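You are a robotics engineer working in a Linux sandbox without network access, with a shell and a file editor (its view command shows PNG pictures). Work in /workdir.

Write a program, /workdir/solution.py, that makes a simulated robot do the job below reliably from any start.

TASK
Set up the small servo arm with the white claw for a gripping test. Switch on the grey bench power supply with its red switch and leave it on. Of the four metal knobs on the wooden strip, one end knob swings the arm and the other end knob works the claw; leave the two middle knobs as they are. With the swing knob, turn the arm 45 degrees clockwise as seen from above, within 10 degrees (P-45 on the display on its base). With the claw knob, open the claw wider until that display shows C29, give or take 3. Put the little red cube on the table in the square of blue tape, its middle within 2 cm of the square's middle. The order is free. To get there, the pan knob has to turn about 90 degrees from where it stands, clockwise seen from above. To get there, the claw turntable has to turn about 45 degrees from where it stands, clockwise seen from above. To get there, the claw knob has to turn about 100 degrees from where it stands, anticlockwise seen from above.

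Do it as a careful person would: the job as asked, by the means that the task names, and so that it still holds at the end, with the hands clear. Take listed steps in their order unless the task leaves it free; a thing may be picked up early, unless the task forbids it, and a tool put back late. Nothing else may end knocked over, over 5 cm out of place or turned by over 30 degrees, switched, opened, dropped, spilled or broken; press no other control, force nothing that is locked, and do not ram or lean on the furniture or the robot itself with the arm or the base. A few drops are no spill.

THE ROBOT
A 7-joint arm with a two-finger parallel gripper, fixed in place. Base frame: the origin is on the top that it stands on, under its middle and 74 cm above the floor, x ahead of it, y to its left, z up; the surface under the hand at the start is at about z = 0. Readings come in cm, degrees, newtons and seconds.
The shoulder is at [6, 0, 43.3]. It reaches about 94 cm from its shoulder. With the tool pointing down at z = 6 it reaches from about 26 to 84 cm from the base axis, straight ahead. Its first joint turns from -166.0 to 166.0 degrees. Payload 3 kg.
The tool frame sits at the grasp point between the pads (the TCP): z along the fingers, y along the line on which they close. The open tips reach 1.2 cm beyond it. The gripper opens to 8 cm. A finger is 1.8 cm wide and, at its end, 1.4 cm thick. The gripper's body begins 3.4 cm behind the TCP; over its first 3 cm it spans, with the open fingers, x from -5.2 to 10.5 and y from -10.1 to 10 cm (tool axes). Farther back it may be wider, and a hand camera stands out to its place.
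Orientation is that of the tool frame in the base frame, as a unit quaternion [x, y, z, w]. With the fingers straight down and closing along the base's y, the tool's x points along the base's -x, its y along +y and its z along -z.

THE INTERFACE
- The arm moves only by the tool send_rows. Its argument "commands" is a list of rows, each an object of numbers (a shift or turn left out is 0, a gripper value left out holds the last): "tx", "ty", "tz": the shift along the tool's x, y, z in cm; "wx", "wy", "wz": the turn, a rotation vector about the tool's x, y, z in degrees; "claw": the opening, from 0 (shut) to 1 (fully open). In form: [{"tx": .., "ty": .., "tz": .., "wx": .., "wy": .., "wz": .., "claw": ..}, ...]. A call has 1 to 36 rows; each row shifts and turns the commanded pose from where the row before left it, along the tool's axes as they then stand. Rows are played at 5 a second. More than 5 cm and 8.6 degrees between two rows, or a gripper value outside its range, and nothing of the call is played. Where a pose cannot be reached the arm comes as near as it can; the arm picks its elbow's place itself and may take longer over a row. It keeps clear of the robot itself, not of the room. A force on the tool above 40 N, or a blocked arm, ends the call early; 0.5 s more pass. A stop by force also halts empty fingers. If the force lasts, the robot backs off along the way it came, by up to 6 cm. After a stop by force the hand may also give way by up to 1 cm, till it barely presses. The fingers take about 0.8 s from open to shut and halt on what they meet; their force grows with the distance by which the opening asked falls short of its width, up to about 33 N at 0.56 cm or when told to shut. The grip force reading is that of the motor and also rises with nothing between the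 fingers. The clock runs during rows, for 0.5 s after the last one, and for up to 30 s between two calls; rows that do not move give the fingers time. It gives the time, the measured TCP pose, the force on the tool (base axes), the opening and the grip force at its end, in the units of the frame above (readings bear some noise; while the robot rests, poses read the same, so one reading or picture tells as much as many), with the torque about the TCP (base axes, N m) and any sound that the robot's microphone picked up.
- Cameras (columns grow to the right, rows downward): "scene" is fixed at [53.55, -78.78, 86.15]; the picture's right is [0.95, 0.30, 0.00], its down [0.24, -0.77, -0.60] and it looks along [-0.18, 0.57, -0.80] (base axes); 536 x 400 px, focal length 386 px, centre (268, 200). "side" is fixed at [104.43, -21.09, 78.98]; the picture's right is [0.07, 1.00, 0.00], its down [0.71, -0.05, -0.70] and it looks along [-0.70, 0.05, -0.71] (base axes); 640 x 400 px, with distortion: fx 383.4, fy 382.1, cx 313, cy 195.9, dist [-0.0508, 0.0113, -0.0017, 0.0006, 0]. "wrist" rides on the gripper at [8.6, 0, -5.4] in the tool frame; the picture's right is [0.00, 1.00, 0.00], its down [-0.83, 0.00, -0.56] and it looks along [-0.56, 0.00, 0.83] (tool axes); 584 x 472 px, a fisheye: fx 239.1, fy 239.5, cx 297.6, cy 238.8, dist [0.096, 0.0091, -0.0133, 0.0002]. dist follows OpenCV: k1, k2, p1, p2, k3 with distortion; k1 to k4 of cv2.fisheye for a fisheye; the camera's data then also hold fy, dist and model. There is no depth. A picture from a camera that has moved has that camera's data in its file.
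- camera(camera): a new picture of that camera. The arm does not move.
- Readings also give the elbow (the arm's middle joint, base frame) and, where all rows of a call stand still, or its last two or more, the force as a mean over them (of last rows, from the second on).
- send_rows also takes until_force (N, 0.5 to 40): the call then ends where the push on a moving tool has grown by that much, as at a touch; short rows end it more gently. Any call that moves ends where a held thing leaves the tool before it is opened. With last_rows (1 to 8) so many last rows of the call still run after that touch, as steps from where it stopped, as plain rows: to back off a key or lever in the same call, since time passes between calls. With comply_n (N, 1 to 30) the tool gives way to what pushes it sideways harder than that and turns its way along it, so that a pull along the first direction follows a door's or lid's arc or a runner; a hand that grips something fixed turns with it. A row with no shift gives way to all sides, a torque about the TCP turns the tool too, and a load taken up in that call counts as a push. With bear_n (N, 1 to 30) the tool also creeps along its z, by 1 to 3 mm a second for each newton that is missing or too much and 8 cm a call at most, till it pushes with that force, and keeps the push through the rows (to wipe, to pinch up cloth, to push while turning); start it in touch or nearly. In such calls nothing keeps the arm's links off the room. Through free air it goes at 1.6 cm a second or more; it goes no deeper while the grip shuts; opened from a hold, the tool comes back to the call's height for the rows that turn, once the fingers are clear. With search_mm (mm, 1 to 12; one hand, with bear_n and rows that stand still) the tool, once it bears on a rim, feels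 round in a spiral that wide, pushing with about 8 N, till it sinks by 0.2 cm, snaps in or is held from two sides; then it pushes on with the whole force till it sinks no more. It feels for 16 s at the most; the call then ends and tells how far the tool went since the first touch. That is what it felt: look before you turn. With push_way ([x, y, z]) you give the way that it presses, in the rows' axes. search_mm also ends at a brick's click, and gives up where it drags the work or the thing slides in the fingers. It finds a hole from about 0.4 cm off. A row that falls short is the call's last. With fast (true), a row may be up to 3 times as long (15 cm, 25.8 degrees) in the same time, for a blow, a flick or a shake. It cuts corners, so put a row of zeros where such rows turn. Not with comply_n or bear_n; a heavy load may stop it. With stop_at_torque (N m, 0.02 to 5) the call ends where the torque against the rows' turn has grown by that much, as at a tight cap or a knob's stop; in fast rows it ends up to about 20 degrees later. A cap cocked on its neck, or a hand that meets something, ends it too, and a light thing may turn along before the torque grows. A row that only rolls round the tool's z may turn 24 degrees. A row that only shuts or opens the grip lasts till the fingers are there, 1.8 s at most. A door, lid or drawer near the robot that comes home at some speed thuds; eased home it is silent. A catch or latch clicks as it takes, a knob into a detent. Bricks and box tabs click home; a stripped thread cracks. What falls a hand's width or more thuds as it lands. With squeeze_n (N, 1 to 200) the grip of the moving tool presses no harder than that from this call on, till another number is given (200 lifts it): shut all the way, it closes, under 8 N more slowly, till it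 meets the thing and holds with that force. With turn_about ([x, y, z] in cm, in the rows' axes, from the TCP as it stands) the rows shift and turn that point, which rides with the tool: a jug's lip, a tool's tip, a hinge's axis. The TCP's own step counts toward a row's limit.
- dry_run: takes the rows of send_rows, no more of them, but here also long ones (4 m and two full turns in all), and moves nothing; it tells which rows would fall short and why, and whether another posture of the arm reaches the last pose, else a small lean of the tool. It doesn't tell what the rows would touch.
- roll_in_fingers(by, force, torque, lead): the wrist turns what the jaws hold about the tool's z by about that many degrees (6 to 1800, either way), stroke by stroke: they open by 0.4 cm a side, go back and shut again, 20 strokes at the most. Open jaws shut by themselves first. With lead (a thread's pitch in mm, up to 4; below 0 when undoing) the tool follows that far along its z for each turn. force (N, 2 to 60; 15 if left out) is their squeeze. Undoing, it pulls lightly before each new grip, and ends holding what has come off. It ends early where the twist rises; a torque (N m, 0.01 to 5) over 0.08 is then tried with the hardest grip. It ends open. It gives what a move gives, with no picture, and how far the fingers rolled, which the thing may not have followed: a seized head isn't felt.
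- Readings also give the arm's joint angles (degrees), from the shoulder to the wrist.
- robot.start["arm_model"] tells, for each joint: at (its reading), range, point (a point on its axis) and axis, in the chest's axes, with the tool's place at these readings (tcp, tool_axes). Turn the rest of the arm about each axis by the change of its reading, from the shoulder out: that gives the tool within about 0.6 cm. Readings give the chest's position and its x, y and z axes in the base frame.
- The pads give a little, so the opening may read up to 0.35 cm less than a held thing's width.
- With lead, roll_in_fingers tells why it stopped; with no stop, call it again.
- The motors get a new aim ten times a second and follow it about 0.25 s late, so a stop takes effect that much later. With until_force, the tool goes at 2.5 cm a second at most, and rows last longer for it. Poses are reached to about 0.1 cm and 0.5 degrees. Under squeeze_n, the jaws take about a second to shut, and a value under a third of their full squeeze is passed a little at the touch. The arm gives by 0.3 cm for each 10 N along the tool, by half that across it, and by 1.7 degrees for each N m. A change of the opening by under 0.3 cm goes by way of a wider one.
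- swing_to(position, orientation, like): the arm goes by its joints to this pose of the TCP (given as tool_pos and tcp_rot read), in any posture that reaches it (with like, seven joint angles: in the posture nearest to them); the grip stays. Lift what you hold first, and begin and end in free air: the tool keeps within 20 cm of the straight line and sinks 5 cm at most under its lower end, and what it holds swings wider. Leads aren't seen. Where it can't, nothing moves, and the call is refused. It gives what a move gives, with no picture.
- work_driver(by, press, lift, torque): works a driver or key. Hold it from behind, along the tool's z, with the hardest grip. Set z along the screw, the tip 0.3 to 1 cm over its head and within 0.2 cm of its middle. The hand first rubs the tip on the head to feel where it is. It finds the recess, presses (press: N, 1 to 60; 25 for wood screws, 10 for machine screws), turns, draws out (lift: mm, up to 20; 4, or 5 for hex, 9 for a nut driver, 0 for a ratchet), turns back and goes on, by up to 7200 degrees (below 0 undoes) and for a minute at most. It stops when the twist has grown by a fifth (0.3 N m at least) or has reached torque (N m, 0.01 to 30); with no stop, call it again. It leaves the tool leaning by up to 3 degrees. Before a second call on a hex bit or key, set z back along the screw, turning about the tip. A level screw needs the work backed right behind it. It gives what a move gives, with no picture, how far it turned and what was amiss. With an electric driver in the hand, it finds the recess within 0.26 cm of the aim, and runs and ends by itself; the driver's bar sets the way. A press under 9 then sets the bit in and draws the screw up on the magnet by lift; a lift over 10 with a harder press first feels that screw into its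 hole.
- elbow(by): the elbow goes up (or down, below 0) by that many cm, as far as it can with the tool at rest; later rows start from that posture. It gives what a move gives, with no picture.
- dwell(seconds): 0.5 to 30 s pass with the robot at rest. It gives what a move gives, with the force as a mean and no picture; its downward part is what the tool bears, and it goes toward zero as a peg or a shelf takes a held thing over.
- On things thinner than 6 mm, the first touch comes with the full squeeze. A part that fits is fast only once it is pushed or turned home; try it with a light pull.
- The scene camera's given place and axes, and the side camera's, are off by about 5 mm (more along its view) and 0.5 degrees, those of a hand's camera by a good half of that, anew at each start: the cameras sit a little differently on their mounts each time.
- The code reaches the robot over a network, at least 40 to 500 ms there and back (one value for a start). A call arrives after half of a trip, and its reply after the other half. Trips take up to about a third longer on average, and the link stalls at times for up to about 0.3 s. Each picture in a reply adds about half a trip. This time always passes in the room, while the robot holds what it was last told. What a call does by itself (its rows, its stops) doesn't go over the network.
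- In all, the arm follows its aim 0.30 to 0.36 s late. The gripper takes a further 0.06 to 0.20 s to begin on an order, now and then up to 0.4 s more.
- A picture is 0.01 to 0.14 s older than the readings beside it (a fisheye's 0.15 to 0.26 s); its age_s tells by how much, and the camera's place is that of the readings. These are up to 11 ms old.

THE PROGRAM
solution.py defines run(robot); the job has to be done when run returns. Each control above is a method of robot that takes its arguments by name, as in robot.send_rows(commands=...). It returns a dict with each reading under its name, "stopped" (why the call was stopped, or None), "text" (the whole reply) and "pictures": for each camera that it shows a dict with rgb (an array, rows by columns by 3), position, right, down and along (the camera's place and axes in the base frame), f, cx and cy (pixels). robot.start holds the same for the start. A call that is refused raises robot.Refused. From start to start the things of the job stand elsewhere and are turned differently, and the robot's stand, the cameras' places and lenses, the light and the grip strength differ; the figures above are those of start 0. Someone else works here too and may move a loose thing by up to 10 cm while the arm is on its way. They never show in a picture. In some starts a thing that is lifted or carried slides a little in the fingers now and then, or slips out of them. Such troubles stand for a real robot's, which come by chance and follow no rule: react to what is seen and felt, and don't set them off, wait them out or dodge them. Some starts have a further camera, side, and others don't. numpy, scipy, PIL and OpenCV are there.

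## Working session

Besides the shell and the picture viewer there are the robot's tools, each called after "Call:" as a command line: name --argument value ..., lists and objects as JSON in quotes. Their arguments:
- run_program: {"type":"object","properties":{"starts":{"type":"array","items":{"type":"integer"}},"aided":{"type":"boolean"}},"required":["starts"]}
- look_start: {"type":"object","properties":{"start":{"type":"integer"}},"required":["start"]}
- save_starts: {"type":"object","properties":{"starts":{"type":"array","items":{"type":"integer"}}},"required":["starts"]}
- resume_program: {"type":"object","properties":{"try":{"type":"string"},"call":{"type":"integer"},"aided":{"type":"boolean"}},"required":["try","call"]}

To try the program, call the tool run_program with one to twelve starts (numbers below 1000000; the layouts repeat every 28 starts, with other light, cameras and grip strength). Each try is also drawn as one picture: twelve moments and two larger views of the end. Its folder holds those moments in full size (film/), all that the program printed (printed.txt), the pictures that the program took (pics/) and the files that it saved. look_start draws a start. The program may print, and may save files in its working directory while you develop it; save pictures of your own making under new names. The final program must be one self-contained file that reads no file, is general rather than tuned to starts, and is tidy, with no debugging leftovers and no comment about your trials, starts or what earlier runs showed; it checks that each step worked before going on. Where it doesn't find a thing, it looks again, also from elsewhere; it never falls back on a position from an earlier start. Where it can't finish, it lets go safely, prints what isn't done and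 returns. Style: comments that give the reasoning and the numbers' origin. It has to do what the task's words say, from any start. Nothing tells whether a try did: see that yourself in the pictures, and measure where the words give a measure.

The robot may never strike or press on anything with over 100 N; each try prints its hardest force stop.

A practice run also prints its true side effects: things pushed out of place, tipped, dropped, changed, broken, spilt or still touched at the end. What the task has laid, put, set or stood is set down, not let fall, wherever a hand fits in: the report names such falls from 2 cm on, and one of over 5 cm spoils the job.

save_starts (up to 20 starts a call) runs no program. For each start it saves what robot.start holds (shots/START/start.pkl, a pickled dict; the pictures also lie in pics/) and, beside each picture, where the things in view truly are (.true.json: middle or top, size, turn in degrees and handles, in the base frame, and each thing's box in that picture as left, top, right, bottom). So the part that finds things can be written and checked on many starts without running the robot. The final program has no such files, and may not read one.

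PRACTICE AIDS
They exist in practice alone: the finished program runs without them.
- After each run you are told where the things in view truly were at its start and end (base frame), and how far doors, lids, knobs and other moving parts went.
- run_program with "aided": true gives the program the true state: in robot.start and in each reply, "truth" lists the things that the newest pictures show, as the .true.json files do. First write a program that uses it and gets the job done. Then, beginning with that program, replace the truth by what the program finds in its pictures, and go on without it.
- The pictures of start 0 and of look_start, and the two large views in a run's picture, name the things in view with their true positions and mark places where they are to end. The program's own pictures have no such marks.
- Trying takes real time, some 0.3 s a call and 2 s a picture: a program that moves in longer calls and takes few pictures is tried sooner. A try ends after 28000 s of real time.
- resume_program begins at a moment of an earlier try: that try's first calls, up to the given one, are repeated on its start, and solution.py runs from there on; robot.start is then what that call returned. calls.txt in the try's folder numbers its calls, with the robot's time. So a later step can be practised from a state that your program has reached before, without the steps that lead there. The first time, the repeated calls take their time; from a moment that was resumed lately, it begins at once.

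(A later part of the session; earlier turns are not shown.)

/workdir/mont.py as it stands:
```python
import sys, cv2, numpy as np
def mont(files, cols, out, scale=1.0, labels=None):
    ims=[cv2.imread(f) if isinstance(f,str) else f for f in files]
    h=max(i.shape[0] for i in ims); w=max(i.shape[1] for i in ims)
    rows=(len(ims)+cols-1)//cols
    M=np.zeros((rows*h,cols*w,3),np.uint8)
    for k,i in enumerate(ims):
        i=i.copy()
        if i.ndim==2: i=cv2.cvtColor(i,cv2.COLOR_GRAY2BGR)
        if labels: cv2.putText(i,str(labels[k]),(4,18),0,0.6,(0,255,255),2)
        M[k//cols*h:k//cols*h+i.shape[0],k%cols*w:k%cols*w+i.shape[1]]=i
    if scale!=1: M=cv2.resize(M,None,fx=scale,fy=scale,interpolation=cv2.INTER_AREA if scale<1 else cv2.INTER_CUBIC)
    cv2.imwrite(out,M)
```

```bash
cd /workdir && cat src/d_arm.py
```

```text
# ---------------------------------------------------------------------------------- the arm

# The hand in the tool frame: its body, the box on its back and the camera on its bracket.
HAND_PARTS = [((-3.2, -10.2, -10), (3.2, 10.2, -3.4)),
              ((-5.2, -3, -8), (-3, 3, -3.4)),
              ((3, -2, -8), (10.7, 2, -3.4))]
FULLY_OPEN = 8.0
# Nothing between the things of the job stands higher than 13; the hand crosses 3 above that.
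THINGS_TOP = 13.0
TRAVEL_HEIGHT = 16.0
ROLL_JOINT = np.eye(7)[6]

# A pose of the hand, and how much it is disliked (in degrees of joint travel).
Stance = namedtuple("Stance", "position facing lean dislike")


def hand_points(opening, spacing=1.5):
    """Points that fill the hand and its fingers, in the tool frame."""
    fingers = [((-0.9, side * opening / 2, -3.4), (0.9, side * (opening / 2 + 1.4), 1.2))
               for side in (1, -1)]
    return np.vstack([grid(*[np.linspace(a, b, int(np.ceil(abs(b - a) / spacing)) + 1)
                             for a, b in zip(low, high)]) for low, high in HAND_PARTS + fingers])


def hand_gap(boxes, opening, positions, rotations):
    """The least distance between the hand and the boxes, for each of some poses."""
    points = hand_points(opening) @ np.swapaxes(rotations.as_matrix(), -1, -2)
    return gap(boxes, points + np.asarray(positions, float)[..., None, :]).min(-1)


def room_for(stance, opening, boxes):
    """The hand's least distance from the boxes on its way straight down into a stance."""
    x, y, z = stance.position
    way = grid([x], [y], np.arange(z, TRAVEL_HEIGHT, 2.0))
    return hand_gap(boxes, opening, way, hand_turned(stance.facing, stance.lean)).min()


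class Chain:
    """The arm's kinematics, for many postures (rows of seven joint angles) at once."""

    def __init__(self, start):
        model = {name: np.array(value, float) for name, value in start["arm_model"].items()}
        chest, axes = np.array(start["chest position"]), np.array(start["chest axes"])
        self.zero, (self.low, self.high) = model["at"], model["range"].T
        self.points, self.tcp = model["point"] @ axes + chest, model["tcp"] @ axes + chest
        self.axes = model["axis"] @ axes / np.linalg.norm(model["axis"], axis=1, keepdims=True)
        self.tool = Rotation.from_matrix((model["tool_axes"] @ axes).T).as_matrix()

    def forward(self, postures):
        """The TCP, the tool's axes as columns, and each joint's point and axis."""
        turn, shift, points, axes = np.tile(np.eye(3), (len(postures), 1, 1)), 0, [], []
        for point, axis, angles in zip(self.points, self.axes, (postures - self.zero).T):
            points.append(turn @ point + shift)
            axes.append(turn @ axis)
            turn = turn @ Rotation.from_rotvec(np.outer(angles, axis), degrees=True).as_matrix()
            shift = points[-1] - turn @ point
        return turn @ self.tcp + shift, turn @ self.tool, np.stack(points, 1), np.stack(axes, 1)

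    def solve(self, positions, rotations, postures):
        """Damped least squares from the given postures; also tells which of them got there."""
        lever = 30.0  # So many cm weigh as much as a radian.
        for _ in range(50):
            tcp, tool, points, axes = self.forward(postures)
            turn = Rotation.from_matrix(rotations @ np.swapaxes(tool, 1, 2)).as_rotvec()
            error = np.c_[(positions - tcp) / lever, turn]
            effects = np.concatenate([np.cross(axes, tcp[:, None] - points) / lever, axes], 2)
            square = np.swapaxes(effects, 1, 2) @ effects + 1e-3 * np.eye(6)
            step = np.degrees(effects @ np.linalg.solve(square, error[..., None]))[..., 0]
            step /= np.maximum(np.abs(step).max(1, keepdims=True) / 20, 1)
            postures = np.clip(postures + step, self.low + 6, self.high - 6)
        return postures, np.linalg.norm(error, axis=1) < 2e-3

    def margin(self, postures):
        """How far the joint that is nearest to an end of its range is from there."""
        return np.minimum(postures - self.low, self.high - postures).min(1)

    def judge(self, postures, room):
        """How awkward each posture is, its clearance from the room, and its lowest part's height.

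        The links are rows of balls. The forearm's axis passes beside the elbow, and a housing
        for the wrist lies along one side of it. Every link likes to have 9 cm of air, and every
        joint 25 degrees of range, because the elbow drifts when the robot follows rows.
        """
        tcp, tool, points, axes = self.forward(postures)
        shoulder, upper, elbow, wrist = np.swapaxes(points, 0, 1)[1:5]
        hinge, forearm, sideways = np.swapaxes(axes, 0, 1)[3:6]
        bend, fingers = wrist - 28.4 * forearm, tool[..., 2]
        links = [(shoulder, upper, 7), (elbow - 5 * hinge, elbow + 5 * hinge, 6),
                 (elbow, bend, 6.5), (bend, wrist, 6),
                 (wrist - 18 * forearm - 6 * sideways, wrist - 8 * sideways, 5),
                 (tcp - 10 * fingers, tcp - 25.5 * fingers, 5)]
        parts = [(np.linspace(a, b, 6, axis=1), radius) for a, b, radius in links]
        parts.append((tcp[:, None] + hand_points(FULLY_OPEN, 21) @ np.swapaxes(tool, 1, 2), 0))
        gaps = np.array([gap(room, middles).min(1) - radius for middles, radius in parts])
        lowest = np.min([middles[..., 2].min(1) - radius for middles, radius in parts], axis=0)
        awkward = 15 * np.maximum(9 - gaps, 0).sum(0) + 3 * np.maximum(25 - self.margin(postures), 0)
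        return awkward, gaps.min(0), lowest


class Arm:
    """Moves the hand: by its joints from place to place, and in straight lines near things."""

    def __init__(self, robot):
        self.robot, self.chain = robot, Chain(robot.start)
        self.room = []
        self.random = np.random.default_rng(0)
        self.note(robot.start)

    def note(self, reply):
        self.position = np.array(reply["tool_pos"], float)
        self.rotation = Rotation.from_quat(reply["tcp_rot"])
        self.posture = np.array(reply["joint angles"], float)
        self.opening = reply["width"]
        self.stopped = reply["stopped"]

    def rest(self):
        """Wait out the arm's lag and the hand camera's, 0.36 s and 0.26 s at the most."""
        self.note(self.robot.dwell(seconds=0.6))

    def set_fingers(self, opening, force=20):
        rows = [{"claw": opening / FULLY_OPEN}, {}, {}]
        self.note(self.robot.send_rows(commands=rows, squeeze_n=force))

    def feel(self, position, rotation=None, force=8, step=2.0, **options):
        """Go straight toward a pose, `step` cm a row; returns whether the move ended early."""
        rotation = self.rotation if rotation is None else rotation
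        shift = np.asarray(position, float) - self.position
        turn = (self.rotation.inv() * rotation).as_rotvec(degrees=True)
        count = int(max(np.linalg.norm(shift) / step, np.linalg.norm(turn) / 6)) + 1
        shares = np.arange(count)[:, None] / count
        on_the_way = self.rotation * Rotation.from_rotvec(shares * turn, degrees=True)
        rows = [dict(zip(("tx", "ty", "tz", "wx", "wy", "wz"), np.r_[along, turn / count].tolist()))
                for along in on_the_way.inv().apply(shift / count)]
        for first in range(0, count, 36):
            self.note(self.robot.send_rows(commands=rows[first:first + 36], until_force=force,
                                           **options))
            if self.stopped:
                return True
        return False

    def move(self, position, rotation=None, **options):
        """Go straight to a pose through what should be free air."""
        if self.feel(position, rotation, **options):
            raise Unfinished(f"the hand was stopped on its way ({self.stopped})")

    def settle(self, position, rotation):
        """Friction leaves the hand up to 3 mm off its aim; small further moves take that out."""
        for _ in range(4):
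            if np.linalg.norm(position - self.position) < 0.07:
                return
            self.move(position, rotation)

    def roll(self, degrees):
        """Turn about the fingers' axis, at 50 degrees a second; a knob's end stop ends it."""
        count = int(abs(degrees) / 10) + 1
        rows = [{"wz": float(degrees) / count}] * count + [{}]
        self.note(self.robot.send_rows(commands=rows, stop_at_torque=0.3))

    def rise(self):
        if self.position[2] < TRAVEL_HEIGHT - 0.5:
            self.move([*self.position[:2], TRAVEL_HEIGHT], force=20)

    def ranked(self, stances, roll=0.0, near=None):
        """The stances that can be reached, each with its best posture, the best first.

        A good posture is near the present one (or `near`) and away from the room and the joints'
        ends, also after the hand has rolled by `roll`.
        """
        if not stances:
            return []
        chain, near, count = self.chain, self.posture if near is None else near, 48
        seeds = near + self.random.normal(0, 1, (count, 7)) * np.linspace(0, 60, count)[:, None]
        # The last joint can't go round, so it is started from all over its range.
        seeds[:, 6] = np.resize(np.linspace(chain.low[6] + 40, chain.high[6] - 40, 4), count)
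        seeds = np.tile(np.clip(seeds, chain.low, chain.high), (len(stances), 1))
        which = np.repeat(np.arange(len(stances)), count)
        positions, facings, leans, dislikes = (np.array(field)[which] for field in zip(*stances))
        postures, reached = chain.solve(positions, hand_turned(facings, leans).as_matrix(), seeds)
        awkward, clearance, _ = chain.judge(postures, self.room)
        margin = chain.margin(postures + roll * ROLL_JOINT)
        # The third joint swings the elbow aside; far aside, it is hard to get back from.
        costs = (dislikes + awkward + 3 * np.maximum(25 - margin, 0) * bool(roll)
                 + 0.2 * np.abs(postures - near) @ (1 - 0.5 * ROLL_JOINT) + 0.01 * postures[:, 2] ** 2)
        best = {}
        for index in np.argsort(costs):
            if reached[index] and margin[index] > 5 and clearance[index] > 2:
                best.setdefault(which[index], postures[index])
        return [(stances[number], posture) for number, posture in best.items()]

    def route(self, goal):
        """Postures that lead to `goal` clear of the room and above the things, or None.

        The direct way is bent at two postures, at random and ever less, and the best is kept each
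        time. From a tight place, a way has to do no more than come hardly any nearer.
        """
        def rate(keys):
            way = np.concatenate(np.linspace(keys[:, :-1], keys[:, 1:], 10).transpose(2, 0, 1, 3))
            awkward, clearance, lowest = (values.reshape(len(way), -1) for values in
                                          self.chain.judge(way.reshape(-1, 7), self.room))
            fault = (np.maximum(min(clearance[0, 0] - 0.5, 2) - clearance.min(0), 0)
                     + np.maximum(min(lowest[0, 0] - 0.5, THINGS_TOP) - lowest.min(0), 0))
            lengths = np.linalg.norm(np.diff(way, axis=0) * (1 - 0.7 * ROLL_JOINT), axis=-1)
            return (lengths * (1 + awkward[1:] / 150)).sum(0) + 100 * fault, fault, clearance.min(0)

        best = np.linspace(self.posture, goal, 4)
        _, (fault,), (clearance,) = rate(best[None])
        if fault == 0 and clearance > 5:
            best = best[[0, -1]]
        else:
            for spread in np.geomspace(20, 2, 10):
                keys = np.tile(best, (80, 1, 1))
                bends = self.random.normal(0, spread, (79, 2, 7)) * (self.random.random((79, 1, 7)) < 0.5)
                keys[1:, 1:3] = np.clip(keys[1:, 1:3] + bends, self.chain.low + 5, self.chain.high - 5)
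                costs, faults, _ = rate(keys)
                best, fault = keys[np.argmin(costs)], faults[np.argmin(costs)]
        if fault > 0.2:
            return None
        # Short legs keep the robot's own way from one posture to the next close to this one.
        return np.vstack([np.linspace(a, b, int(np.abs(b - a)[:6].max() / 45) + 2)[1:]
                          for a, b in itertools.pairwise(best)])

    def swing(self, posture):
        """Go to a posture by the joints; returns False if the robot knows no way there."""
        (tcp,), (tool,), _, _ = self.chain.forward(posture[None])
        try:
            self.note(self.robot.swing_to(position=tcp.tolist(), like=posture.tolist(),
                                          orientation=Rotation.from_matrix(tool).as_quat().tolist()))
        except self.robot.Refused:
            return False
        if self.stopped:
            raise Unfinished(f"the arm was stopped on its way ({self.stopped})")
        return True

    def hop(self, stance):
        """A short swing to a stance close by. Unlike rows, it puts the elbow where it is wanted."""
        for _, posture in self.ranked([stance]):
            if np.abs(posture - self.posture).max() < 40 and self.swing(posture):
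                return
        raise NoWay("the hand has no free way there")

    def go(self, stances, **wishes):
        """Take the best of the stances, from above, and return it."""
        self.rise()
        for stance, posture in self.ranked(stances, **wishes)[:3] * 2:
            rotation = hand_turned(stance.facing, stance.lean)
            above = np.r_[stance.position[:2], max(stance.position[2], TRAVEL_HEIGHT)]
            (goal,), (reached,) = self.chain.solve(above, rotation.as_matrix(), posture[None])
            route = self.route(goal) if reached else None
            if route is not None and all(self.swing(step) for step in route):
                if stance.position[2] < TRAVEL_HEIGHT:
                    self.move(stance.position, rotation)
                return stance
        raise NoWay("the hand has no free way there")
```

```bash
cd /workdir && cat src/f_job.py; cat dev2.py
```

```text
# ---------------------------------------------------------------------------------- the job

# The knobs' shafts are 0.6 thick, 4.0 high and 3.2 apart. Opened to 1.6, the fingers have 0.5
# to spare toward the shaft and toward its neighbour. The strip is loose: a light grip will do.
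KNOB_TOP, KNOB_OPENING, KNOB_GRIP, LONGEST_STROKE = 4.0, 1.6, 10, 105
# The cube has 0.9 to spare on either side, and is carried just over things that lie about.
CUBE_OPENING, CUBE_GRIP, CARRY_LIFT = 3.4, 15, 3.5


def room_around(supply):
    """The wall behind the supply and the shelf above it, a little larger than they are."""
    return [Box(supply, (-200, 17.5, 0), (200, 50, 200)),
            Box(supply, (-29.5, -1.2, 44), (200, 50, 48))]


def supply_boxes(supply):
    """The supply's case, and what stands out of its panel: the dial, the plugs and their leads."""
    return [Box(supply, (-3.5, -9.6, 0), (11.7, 10.5, 8.6)),
            Box(supply, (4.5, -3, 0), (9, 1.5, 10.3)), Box(supply, (-3.5, 4.5, 0), (11.7, 13, 14))]


def rig_boxes(display, pan):
    """The rig's base, and its turntable with the boom, its wrist and its open claw."""
    base = (*placed(display, RIG_AXIS)[:2], display[2])
    boom = np.add(base, (0, 0, pan))
    return [Box(base, (-6.2, -5.7, 0), (6.2, 5.7, 1.5)),
            Box(boom, (-3.5, -3.8, 2.5), (8.2, 3.2, 12)),
            Box(boom, (8, -2.3, 4.3), (12, 2.3, 10)),
            Box(boom, (12, -4, 7.2), (17.8, 4, 10))]


def reading_stances(display):
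    """Stances that bring the hand camera 13 cm from the display, where a sign is 10 pixels wide.

    The hand stays in front and to the left, out of the sweep of the rig's arm.
    """
    stances = []
    for number, (x, y, facing) in enumerate(((-4.3, -5, 55), (-3, -6, 70), (-5.5, -4.5, 40))):
        facing += display[2]
        position = placed(display, (x, y, 13.2)) - hand_turned(facing, 30).apply(CAMERA_PLACE)
        stances.append(Stance(position, facing, 30, 20 * number))
    return stances


def grip_height(lean):
    """The TCP's height that leaves the fingertips' lowest edge 0.2 above the table."""
    return 0.2 + 1.2 * np.cos(np.radians(lean)) + 0.9 * abs(np.sin(np.radians(lean)))


def with_room(stances, boxes):
    """Those stances for the cube that leave the hand a centimetre; tight ones are disliked."""
    rooms = [room_for(stance, CUBE_OPENING, boxes) for stance in stances]
    return [stance._replace(dislike=stance.dislike + 40 * max(3 - room, 0))
            for stance, room in zip(stances, rooms) if room > 1]


def cube_grips(cube, boxes, view):
    """Ways to grip the cube by two faces, best upright, square to it and over bare table.

    Leaning the hand gives more reach and more room; the camera limits a lean toward it to 10.
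    """
    stances = []
    under_fingers = grid([-0.9, 0, 0.9], np.outer([1, -1], [1.7, 2.4, 3.1, 3.6]).ravel(), [0])
    for side, skew, lean in itertools.product(range(0, 360, 90), (0, -12, 12), (0, -10, 15, 30)):
        facing = cube[2] + side + skew
        clutter, _ = view.sample("clutter", placed((*cube[:2], facing), under_fingers))
        stances.append(Stance(np.r_[cube[:2], grip_height(lean)], facing, lean,
                              3 * abs(skew) + 2 * abs(lean) + 200 * clutter.mean()))
    return with_room(stances, boxes)


def cube_landings(square, boxes, held_lean=0):
    """Ways to set the cube down, best with the lean that it was gripped with, so that it is level."""
    return with_room([Stance(np.r_[square[:2], grip_height(lean)], facing, lean, 5 * abs(lean - held_lean))
                      for facing in square[2] + np.arange(0, 360, 15)
                      for lean in {held_lean, held_lean / 2, 0}], boxes)


def carry_route(start, end, boxes):
    """The shortest way for the held cube that keeps the hand off the boxes, as key poses.

    A pose is (x, y, z, facing, lean). The cube stays low, where a slip does no harm, and goes by
    one other place if need be, turning before, there or after. Failing that it goes over the top.
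    """
    middle = (start + end) / 2
    spots = middle[:2] + grid(*[np.arange(-20, 21, 5)] * 2)
    spots = [spot for spot in spots if 30 < np.linalg.norm(spot) < 80]
    for spot in sorted(spots, key=lambda spot: apart(start, spot) + apart(spot, end)):
        for shares in ((0.5, 0.5), (0, 1), (1, 1), (0, 0)):
            keys = [start, *[np.r_[spot, middle[2], start[3:] + share * (end - start)[3:]]
                             for share in shares], end]
            way = np.vstack([np.linspace(a, b, 12) for a, b in itertools.pairwise(keys)])
            gaps = hand_gap(boxes, 1.6, way[:, :3], hand_turned(way[:, 3], way[:, 4]))
            if gaps.min() > min(gaps[0] - 0.2, gaps[-1] - 0.2, 2.5):
                return keys
    return [start, *[np.r_[pose[:2], TRAVEL_HEIGHT, pose[3:]] for pose in (start, end)], end]


class Job:
    def __init__(self, robot):
        self.robot, self.arm = robot, Arm(robot)
        self.fixed_cameras = [name for name in robot.start["pictures"] if name != "wrist"]
        self.mount_error, self.mount_fit = find_mount_error(robot.start["pictures"]["wrist"],
                                                            self.arm.opening)
        self.poses = {}
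        # Until the display has been read, the values are those that the task's turns imply.
        self.values, self.values_read = {"P": 0, "C": 17.5}, False
        self.knobs = {"P": KNOBS_ALONG[0], "C": KNOBS_ALONG[-1]}
        self.done = set()

    # ------------------------------------------------------------------ looking

    def look(self):
        """A new view from the hand. Open fingers are a new chance to calibrate its camera."""
        self.arm.rest()
        picture = self.robot.camera(camera="wrist")["pictures"]["wrist"]
        if self.arm.opening > FULLY_OPEN - 0.2:
            error, fit = find_mount_error(picture, self.arm.opening)
            if fit > self.mount_fit:
                self.mount_error, self.mount_fit = error, fit
        return View(picture, self.mount_error)

    def all_views(self):
        return [self.look()] + [View(self.robot.camera(camera=name)["pictures"][name])
                                for name in self.fixed_cameras]

    def obstacles(self, pan=None):
        """The tall things found so far, with the rig's arm as it stands or at another angle."""
        boxes = supply_boxes(self.poses[SUPPLY]) if SUPPLY in self.poses else []
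        if DISPLAY in self.poses:
            boxes += rig_boxes(self.poses[DISPLAY], self.values["P"] if pan is None else pan)
        return boxes

    def matches(self, thing, views, middle=(0, 0), radius=100):
        """The thing's matches in these views, the best first.

        The supply has a red rocker and a lit display of its own, so what is seen on it is left out.
        """
        found = []
        for view in views:
            for score, pose in thing.search(view, middle, radius):
                spot = np.array([[*pose[:2], thing.height]])
                if thing is SUPPLY or in_sight(view.eye, supply_boxes(self.poses[SUPPLY]), spot)[0]:
                    found.append((score, pose))
        return sorted(found, key=lambda match: -match[0])

    def lookouts(self, views):
        """Stances to look round from, above and beside the taped square.

        The first is close to the base, where no furniture can be. Those to the sides are only
        used once the wall's place is known.
        """
        squares = [match for view in views for match in SQUARE.search(view, (0, 0), 100)]
        middle = max(squares, key=lambda match: match[0])[1] if squares else self.arm.position
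        spots = [(42, 0)] + [(min(apart(middle, (0, 0)), 68), 0)] * bool(squares)
        for radius, aside in spots + [(45, -40), (45, 40)] * bool(self.arm.room):
            heading = bearing((0, 0), middle) + aside
            for turn in (180, -110, 110):
                yield Stance(placed((0, 0, heading), (radius, 0, 24)), heading + turn, -10, 0)

    def sightings(self, thing):
        """Rough poses: where the thing last was, then what the cameras show from place to place."""
        if thing in self.poses:
            yield self.poses[thing]
        views = self.all_views()
        for lookout in itertools.chain([None], self.lookouts(views)):
            if lookout is not None:
                try:
                    self.arm.go([lookout])
                except NoWay:
                    continue
                views = self.all_views()
            tried = []
            for _, pose in self.matches(thing, views):
                if len(tried) < 3 and all(apart(pose, other) > 5 for other in tried):
                    tried.append(pose)
                    yield pose

    def vantages(self, thing, pose):
        """Stances from which the hand camera has a good close view of the thing."""
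        if thing is SUPPLY:
            return [Stance(placed(pose, (-3, -14, 18)), pose[2] - 100, -15, 0)]
        if thing is DISPLAY:
            return [stance._replace(position=np.r_[stance.position[:2], TRAVEL_HEIGHT])
                    for stance in reading_stances(pose)]
        if thing is STRIP:
            return [Stance(placed(pose, (0, -1, 13)), pose[2] - 90 + side, 0, abs(side))
                    for side in range(-45, 46, 15)]
        stances = []
        for facing, lean in itertools.product(range(0, 360, 30), (0, 25)):
            above = np.r_[pose[:2], TRAVEL_HEIGHT]
            eye = above + hand_turned(facing, lean).apply(CAMERA_PLACE)
            hidden = ~in_sight(eye, self.obstacles(), circle(*pose[:2], 0, 2.2))
            stances.append(Stance(above, facing, lean, 300 * hidden.mean() + lean))
        return stances

    def find(self, thing):
        """The thing's exact pose, from a close look that is centred on it, and that view."""
        for pose in self.sightings(thing):
            for _ in range(3):
                if thing is SUPPLY:
                    self.arm.room = room_around(pose)
                try:
                    self.arm.go(self.vantages(thing, pose))
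                except NoWay:
                    break
                view, guess = self.look(), pose
                matches = self.matches(thing, [view], guess, 13)
                if not matches:
                    break
                score, pose = matches[0]
                print(f"{thing.name}: at {np.round(pose, 1)}, match {score:.2f}")
                if apart(pose, guess) < 3 and abs(wrapped(pose[2] - guess[2], thing.period)) < 50:
                    if score < thing.sure:
                        break
                    self.poses[thing] = pose
                    return pose, view
        raise Unfinished(f"the {thing.name} was not found")

    # ------------------------------------------------------------------ the supply

    def switch_on(self):
        """Press the rocker's far end until the supply's display is lit."""
        def lit(view):
            return view.sample("glow", placed(self.poses[SUPPLY], SUPPLY_DISPLAY))[0].mean() > 0.15

        supply, view = self.find(SUPPLY)
        if lit(view):
            return
        # The hand comes from the front and leans that way, to keep the wrist from the shelf.
        self.arm.room = room_around(supply)
        self.arm.set_fingers(0)
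        front = self.arm.go([Stance(placed(supply, (0, -5, TRAVEL_HEIGHT)), supply[2] - 90, -17, 0)])
        matches = self.matches(SUPPLY, [self.look()], supply, 3)
        if not matches or matches[0][0] < SUPPLY.sure:
            raise Unfinished("the supply's switch is not where it was seen")
        supply = self.poses[SUPPLY] = matches[0][1]
        # The rocker's raised end lies 1.15 behind its pivot and 9.2 high, the tips 1.2 under the TCP.
        over, pressed = placed(supply, [(0, 1.15, 11.2), (0, 1.15, 9.2)])
        try:
            self.arm.hop(front._replace(position=over))
            self.arm.feel(pressed, force=6, step=0.25)
            self.arm.move(self.arm.position + (0, 0, 1.5), force=30)
        finally:
            self.arm.hop(front)
        self.arm.go(self.vantages(SUPPLY, supply))
        self.arm.set_fingers(FULLY_OPEN)
        if not lit(self.look()):
            raise Unfinished("the supply's display is still dark")

    # ------------------------------------------------------------------ the knobs

    def turn_knob(self, along, degrees):
        """Turn the knob at this place on the strip, anticlockwise as seen from above."""
        strip, _ = self.find(STRIP)
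        # The camera's bracket sweeps the strip's free side, not the side with the wires.
        stance = self.arm.go([Stance(placed(strip, (along, 0, 12)), strip[2] - 90 + side - degrees / 2,
                                     0, abs(side) / 2) for side in range(-60, 61, 15)], roll=-degrees)
        # A strip that has been pushed meanwhile could bring a middle knob between the fingers.
        matches = self.matches(STRIP, [self.look()], strip, 13)
        if not matches or apart(matches[0][1], strip) > 0.7 or abs(wrapped(matches[0][1][2] - strip[2])) > 5:
            raise Unfinished("the knob strip is not where it was seen")
        rotation = hand_turned(stance.facing)
        over, grip = placed(strip, [(along, 0, KNOB_TOP + 2), (along, 0, KNOB_TOP)])
        self.arm.set_fingers(KNOB_OPENING)
        try:
            self.arm.move(over, rotation)
            self.arm.settle(over, rotation)
            self.arm.move(grip, rotation, force=4, step=0.5)
            self.arm.settle(grip, rotation)
            self.arm.set_fingers(0, KNOB_GRIP)
            if not 0.2 < self.arm.opening < 0.9:
                raise Unfinished("the fingers missed the knob's shaft")
            self.arm.roll(-degrees)
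        finally:
            self.arm.set_fingers(KNOB_OPENING)
            self.arm.rise()
            self.arm.set_fingers(FULLY_OPEN)

    def read_values(self):
        """Read the rig's display from one place after another; returns whether that worked."""
        display, _ = self.find(DISPLAY)
        for stance in reading_stances(display):
            if room_for(stance, FULLY_OPEN, self.obstacles()) > 1.5 and self.arm.ranked([stance]):
                self.arm.go([stance])
                view = self.look()
                matches = self.matches(DISPLAY, [view], display, 3)
                values = read_display(view, matches[0][1]) if matches else None
                print("display:", values, DEBUG[-1:])
                if values:
                    self.poses[DISPLAY], self.values = matches[0][1], values
                    return True
        return False

    def set_value(self, letter, wanted):
        """Turn the knob for P or C, stroke by stroke, until the display shows the wanted value."""
        other = "C" if letter == "P" else "P"
        for _ in range(5):
            before = dict(self.values)
            error = wanted - before[letter]
            if abs(error) <= CLOSE_ENOUGH[letter]:
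                return
            stroke = np.clip(error * KNOB_PER_COUNT[letter], -LONGEST_STROKE, LONGEST_STROKE)
            self.turn_knob(self.knobs[letter], stroke)
            # Should the display be unreadable, the stroke is taken to have done what it should.
            self.values[letter] += stroke / KNOB_PER_COUNT[letter]
            self.values_read = False
            self.values_read = self.read_values()
            if abs(self.values[letter] - before[letter]) <= 1 < abs(self.values[other] - before[other]):
                print("The end knobs work the other way round.")
                self.knobs = {letter: self.knobs[other], other: self.knobs[letter]}
        if abs(wanted - self.values[letter]) > CLOSE_ENOUGH[letter]:
            raise Unfinished(f"the display stays at {letter}{self.values[letter]:.0f}")

    # ------------------------------------------------------------------ the cube

    def pan_for_cube(self, cube, square, view):
        """An angle of the rig's arm at which the hand gets at both the cube and the square.

        The claw hangs over the square at first, and may hang over the cube at the wanted angle;
        the arm then has to wait on the other side.
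        """
        now = self.values["P"]
        for pan in [now] + [pan for pan in (WANTED["P"], 50, 70) if abs(pan - now) > CLOSE_ENOUGH["P"]]:
            boxes = self.obstacles(pan)
            if self.arm.ranked(cube_landings(square, boxes)) and self.arm.ranked(cube_grips(cube, boxes, view)):
                return pan
        raise Unfinished("the hand has no room to grip the cube")

    def pick_cube(self, cube, square, view):
        """Grip the cube so that little turning is left for the way, and return the stance."""
        boxes = self.obstacles()
        (_, landing), *_ = self.arm.ranked(cube_landings(square, boxes))
        grips = cube_grips(cube, boxes, view)
        hover = self.arm.go([grip._replace(position=np.r_[cube[:2], 9]) for grip in grips], near=landing)
        # A last look, for it may have been moved meanwhile; the rig may hide it from here.
        view = self.look()
        matches = self.matches(CUBE, [view], cube, 3)
        print("hover", hover, matches[:1])
        if in_sight(view.eye, boxes, circle(*cube[:2], 0, 1.5)).all():
            if not matches or apart(matches[0][1], cube) > 0.8:
                raise Unfinished("the cube is not where it was seen")
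            cube = matches[0][1]
        grip = hover._replace(position=np.r_[cube[:2], grip_height(hover.lean)])
        rotation = hand_turned(grip.facing, grip.lean)
        self.arm.set_fingers(CUBE_OPENING)
        self.arm.move(grip.position + (0, 0, 2), rotation)
        self.arm.settle(grip.position + (0, 0, 2), rotation)
        self.arm.feel(grip.position, rotation, force=4, step=0.4)
        if self.arm.position[2] > grip.position[2] + 0.6:
            raise Unfinished("the fingers met something above the table")
        self.arm.set_fingers(0, CUBE_GRIP)
        print("held", self.arm.position, self.arm.opening)
        self.check_held()
        return grip

    def holds_cube(self):
        """The cube's 1.6 reads up to 0.35 less between the pads, and more if it sits askew."""
        return 1.1 < self.arm.opening < 2.4

    def check_held(self):
        if not self.holds_cube():
            raise Unfinished("the cube is not in the fingers")

    def carry_cube(self, grip, square):
        """Bring the held cube to just above the square's middle."""
        boxes = self.obstacles()
        options = self.arm.ranked(cube_landings(square, boxes, grip.lean))
        if not options:
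            raise Unfinished("the hand has no room over the square")
        landing, posture = options[0]
        # Of the two ways round, the hand has to turn the one that its last joint allows.
        swept = wrapped(bearing((0, 0), square) - bearing((0, 0), grip.position))
        turn = swept - (posture - self.arm.posture)[6]
        turn += wrapped(landing.facing - grip.facing - turn)
        lift = (0, 0, CARRY_LIFT)
        keys = carry_route(np.r_[grip.position + lift, grip.facing, grip.lean],
                           np.r_[landing.position + lift, grip.facing + turn, landing.lean], boxes)
        print("carry", landing, np.round(keys, 1))
        self.arm.move(keys[0][:3])
        for a, b in itertools.pairwise(keys):
            for pose in np.linspace(a, b, int(np.ceil(np.abs(b - a).max() / 120)) + 1)[1:]:
                self.check_held()
                self.arm.move(pose[:3], hand_turned(*pose[3:]))
        over = landing.position + (0, 0, 1)
        if apart(self.arm.position, over) < 1:
            self.arm.move(over, hand_turned(landing.facing, landing.lean))
            self.arm.settle(over, hand_turned(landing.facing, landing.lean))
        self.check_held()

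    def set_down(self):
        """Lower the cube, if it is still held, till it meets the table; let go and back off."""
        self.arm.rest()
        if self.holds_cube():
            self.arm.feel([*self.arm.position[:2], 0.9], force=3, step=0.25)
        print("down", self.arm.position, self.arm.opening, self.arm.stopped)
        self.arm.set_fingers(CUBE_OPENING)
        self.arm.rise()
        self.arm.set_fingers(FULLY_OPEN)

    def place_cube(self):
        """Move the cube until a picture shows it in the square."""
        if SQUARE not in self.poses:
            self.find(SQUARE)
        square = self.poses[SQUARE]
        for _ in range(4):
            cube, view = self.find(CUBE)
            if apart(cube, square) < CUBE_CLOSE_ENOUGH:
                return
            pan = self.pan_for_cube(cube, square, view)
            if pan != self.values["P"]:
                self.set_value("P", pan)
                continue
            try:
                self.carry_cube(self.pick_cube(cube, square, view), square)
            finally:
                self.poses[CUBE] = np.r_[self.arm.position[:2], 0]
                self.set_down()
        raise Unfinished("the cube does not stay in the square")

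def run(robot):
    np.set_printoptions(suppress=True,precision=2)
    job=Job(robot); arm=job.arm
    sw=arm.swing
    def swing(q):
        r=sw(q); print('   swing',r,q.round(),'dq',np.abs(q-arm.posture).max().round(1),arm.position); return r
    arm.swing=swing
    fe=arm.feel
    def feel(p,*a,**k):
        r=fe(p,*a,**k); print('     feel',arm.position-p,arm.posture.round(),arm.chain.judge(arm.posture[None],arm.room)[1],arm.stopped or ''); return r
    arm.feel=feel
    job.switch_on()
    print('mount',job.mount_error,job.mount_fit)
    job.read_values()
    job.set_value('C',29)
    job.set_value('P',-45)
    job.place_cube()
    job.set_value('P',-45)
```

```bash
cd /workdir && ls runs/008_start11 && grep -v -E "^\s+(swing|feel)" runs/008_start11/printed.txt | cut -c1-220 | head -70; tail -5 runs/008_start11/calls.txt | cut -c1-300
```

```text
calls.txt
film
film.png
pics
printed.txt
solution.py
power supply: at [76.8  1.3  0.2], match 0.98
mount [-0.45  0.08  0.35] 0.9196815703418836
rig's display: at [ 46.5 -34.7  -1. ], match 1.47
display: {'P': 0, 'T': 0, 'R': 0, 'C': 18} [('P0T0R0C18', 0.9604484944683827, np.float64(0.08308904818612906), array([ 46.45, -34.77,   0.25]), 0.8303493381721195)]
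knob strip: at [ 11.8 -39.6  38.5], match 0.94
rig's display: at [ 46.5 -34.7   0.5], match 1.47
display: {'P': 0, 'T': 0, 'R': 0, 'C': 27} [('P0T0R0C27', 0.9493007510260745, np.float64(0.14875684090232966), array([ 46.45, -34.75,   0.  ]), 0.8253799563628176)]
knob strip: at [ 11.9 -39.5  40. ], match 1.00
rig's display: at [ 46.5 -34.7   0. ], match 1.48
display: {'P': 0, 'T': 0, 'R': 0, 'C': 29} [('P0T0R0C29', 0.9526887527979228, np.float64(0.09337202430055236), array([ 46.45, -34.76, 360.  ]), 0.8271244828118217)]
knob strip: at [ 11.9 -39.5  40. ], match 1.00
rig's display: at [ 46.3 -34.7  -0.8], match 1.36
display: {'P': -42, 'T': 0, 'R': 0, 'C': 29} [('P-42T0R0C29', 0.9081451270180942, np.float64(0.0905315589033755), array([ 46.45, -34.74,   0.  ]), 0.8181725268856405)]
taped square: at [ 61.9 -30.6  -0.5], match 1.00
red cube: at [ 60.3 -36.2  28.1], match 0.75
knob strip: at [ 11.9 -39.6  39.2], match 0.99
rig's display: at [ 46.5 -34.7   0. ], match 1.48
display: {'P': 9, 'T': 0, 'R': 0, 'C': 29} [('P9T0R0C29', 0.9540576959523693, np.float64(0.10161862804019883), array([ 46.45, -34.77, 360.25]), 0.8275279661779069)]
knob strip: at [ 11.9 -39.7  40. ], match 0.99
rig's display: at [ 46.5 -34.7  -0.8], match 1.49
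display: {'P': 51, 'T': 0, 'R': 0, 'C': 29} [('P51T0R0C29', 0.9493158779441927, np.float64(0.10625182787413745), array([ 46.42, -34.77,   0.  ]), 0.8393384361877356)]
red cube: at [ 60.4 -36.2  28.8], match 0.69
hover Stance(position=array([ 60.35, -36.24,   9.  ]), facing=np.float64(298.75), lean=0, dislike=np.float64(0.0)) [(0.9405446900328609, array([ 60.12, -35.8 ,  27.62]))]
held [ 60.03 -35.84   1.53] 1.57
carry Stance(position=array([ 61.85, -30.57,   1.4 ]), facing=np.float64(314.5), lean=0, dislike=np.float64(13.949387737435224)) [[ 60.1 -35.8   4.9 298.8   0. ]
 [ 61.  -33.2   4.9 306.6   0. ]
 [ 61.  -33.2   4.9 306.6   0. ]
 [ 61.9 -30.6   4.9 314.5   0. ]]
down [ 61.91 -30.55   1.54] 1.57 stopped in row 6: the force on the tool changed by as much as was asked; the commanded pose now lies on the row's line, as far along as the tool got
red cube: at [ 62.  -30.6  40.9], match 0.84
knob strip: at [ 11.9 -39.6  39.5], match 0.98
rig's display: at [ 46.5 -34.7  -0.8], match 1.47
display: {'P': 9, 'T': 0, 'R': 0, 'C': 29} [('P9T0R0C29', 0.9535120310300633, np.float64(0.1091191288809622), array([ 46.42, -34.77, 360.25]), 0.8292926635106498)]
knob strip: at [ 11.9 -39.7  39.8], match 0.89
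rig's display: at [ 46.3 -34.8  -0.8], match 1.37
display: {'P': -42, 'T': 0, 'R': 0, 'C': 29} [('P-42T0R0C29', 0.9036519670335394, np.float64(0.07917107043975558), array([ 46.44, -34.75,   0.  ]), 0.8101566714149612)]
297 551.2 s camera
298 552.5 s swing_to
299 558.0 s send_rows
300 559.2 s dwell
301 559.3 s camera
```

```bash
cd /workdir && cat lib.py t15.py; ls runs; ls shots | head -50
```

```text
import glob as _g, sys, time, pickle
exec(''.join(open(f).read() for f in sorted(_g.glob('/workdir/src/[a-f]_*.py'))))
from geo import load, start
from mont import mont
np.set_printoptions(suppress=True,precision=2,linewidth=220)
from lib import *
from t7 import truths
class Fake:
    class Refused(Exception): pass
    def __init__(s,d): s.start=d; s.log=[]
    def swing_to(s,position,orientation,like):
        s.log.append(np.array(like)); return dict(tool_pos=position,tcp_rot=orientation,width=8,stopped=None,**{'joint angles':like})
rng=np.random.default_rng(1)
for s in (3,10,11,14,20,23,2,12,6,21,24,0,8,17):
  for rep in range(2):
    d=start(s); sp=truths(s)['power supply']; r=Fake(d); a=Arm(r); a.room=room_around(sp+rng.normal(0,1,3)); a.random=np.random.default_rng(rep)
    true=[Box(sp,(-28.9,-0.2,45),(200,50,47)),Box(sp,(-200,18,0),(200,50,200))]
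    r.log=[a.posture]; t0=time.time()
    a.go([Stance(placed(sp,(-3,-14,18)),sp[2]-100,-15,0)]); n=len(r.log); t=time.time()-t0
    a.room=room_around(sp)
    f=a.go([Stance(placed(sp,(0,-5,16)),sp[2]-90,-17,0)]); q=a.posture
    a.hop(f._replace(position=placed(sp,(0,1.15,11.2))))
    L=r.log; c=np.array([a.chain.judge(np.linspace(x,y,30),true)[1].min() for x,y in zip(L,L[1:])])
    print(s,'%.1fs start %.1f'%(t,a.chain.judge(L[0][None],true)[1][0]),c,a.chain.forward(np.array(L[1:n-1]))[0].round().astype(int).tolist() if n>2 else '',q[2].round(),a.posture.round())
003_start1
004_start1
005_start1
006_start0
007_start0
007_start11
007_start23
008_start11
008_start23
0
1
10
11
12
13
14
15
16
17
18
19
2
20
21
22
23
24
25
26
27
3
4
5
6
7
8
9
```

```bash
cd /workdir && ls runs/008_start11/pics | grep png | tr '\n' ' '; ls runs/008_start11/film; sed -n 225,275p runs/008_start11/calls.txt; grep -n "knob strip" runs/008_start11/printed.txt
```

```text
000_scene.png 000_side.png 000_wrist.png 002_wrist.png 003_scene.png 004_side.png 011_wrist.png 016_wrist.png 026_wrist.png 028_wrist.png 029_scene.png 030_side.png 036_wrist.png 041_wrist.png 043_wrist.png 044_scene.png 045_side.png 054_wrist.png 061_wrist.png 080_wrist.png 086_wrist.png 095_wrist.png 101_wrist.png 120_wrist.png 125_wrist.png 133_wrist.png 139_wrist.png 158_wrist.png 162_wrist.png 164_wrist.png 165_scene.png 166_side.png 170_wrist.png 172_wrist.png 173_scene.png 174_side.png 177_wrist.png 182_wrist.png 188_wrist.png 203_wrist.png 207_wrist.png 215_wrist.png 220_wrist.png 236_wrist.png 240_wrist.png 245_wrist.png 249_wrist.png 275_wrist.png 281_wrist.png 286_wrist.png 301_wrist.png 306_wrist.png 313_wrist.png 318_wrist.png 339_wrist.png 343_wrist.png 00_0s.png
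01_24s.png
02_49s.png
03_83s.png
04_108s.png
05_136s.png
06_175s.png
07_219s.png
08_267s.png
09_376s.png
10_466s.png
11_559s.png
225 412.3 s send_rows
226 414.1 s send_rows
227 415.1 s send_rows
228 416.1 s send_rows
229 417.1 s send_rows
230 418.1 s send_rows
231 419.2 s dwell
232 421.0 s send_rows
233 422.6 s send_rows
234 429.1 s send_rows
235 431.1 s send_rows
236 432.6 s swing_to
237 433.9 s dwell
238 434.0 s camera
239 436.4 s swing_to
240 438.5 s swing_to
241 440.5 s send_rows
242 441.7 s dwell
243 441.8 s camera
244 444.1 s send_rows
245 445.3 s swing_to
246 447.7 s send_rows
247 448.9 s dwell
248 449.0 s camera
249 453.9 s send_rows
250 457.1 s send_rows
251 458.1 s send_rows
252 459.7 s send_rows
253 462.5 s send_rows
254 465.7 s send_rows
255 467.3 s send_rows
256 472.9 s send_rows
257 474.9 s send_rows
258 477.2 s swing_to
259 479.2 s swing_to
260 481.6 s swing_to
261 482.8 s dwell
262 482.9 s camera
263 484.2 s swing_to
264 489.8 s send_rows
265 491.0 s dwell
266 491.1 s camera
267 497.3 s send_rows
268 499.5 s swing_to
269 500.7 s swing_to
270 502.1 s swing_to
271 504.1 s send_rows
272 505.4 s dwell
273 505.4 s camera
274 507.8 s send_rows
275 511.2 s swing_to
25:knob strip: at [ 11.8 -39.6  38.5], match 0.94
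46:knob strip: at [ 11.9 -39.5  40. ], match 1.00
68:knob strip: at [ 11.9 -39.5  40. ], match 1.00
93:knob strip: at [ 11.9 -39.6  39.2], match 0.99
112:knob strip: at [ 11.9 -39.7  40. ], match 0.99
160:knob strip: at [ 11.9 -39.6  39.5], match 0.98
180:knob strip: at [ 11.9 -39.7  39.8], match 0.89
```

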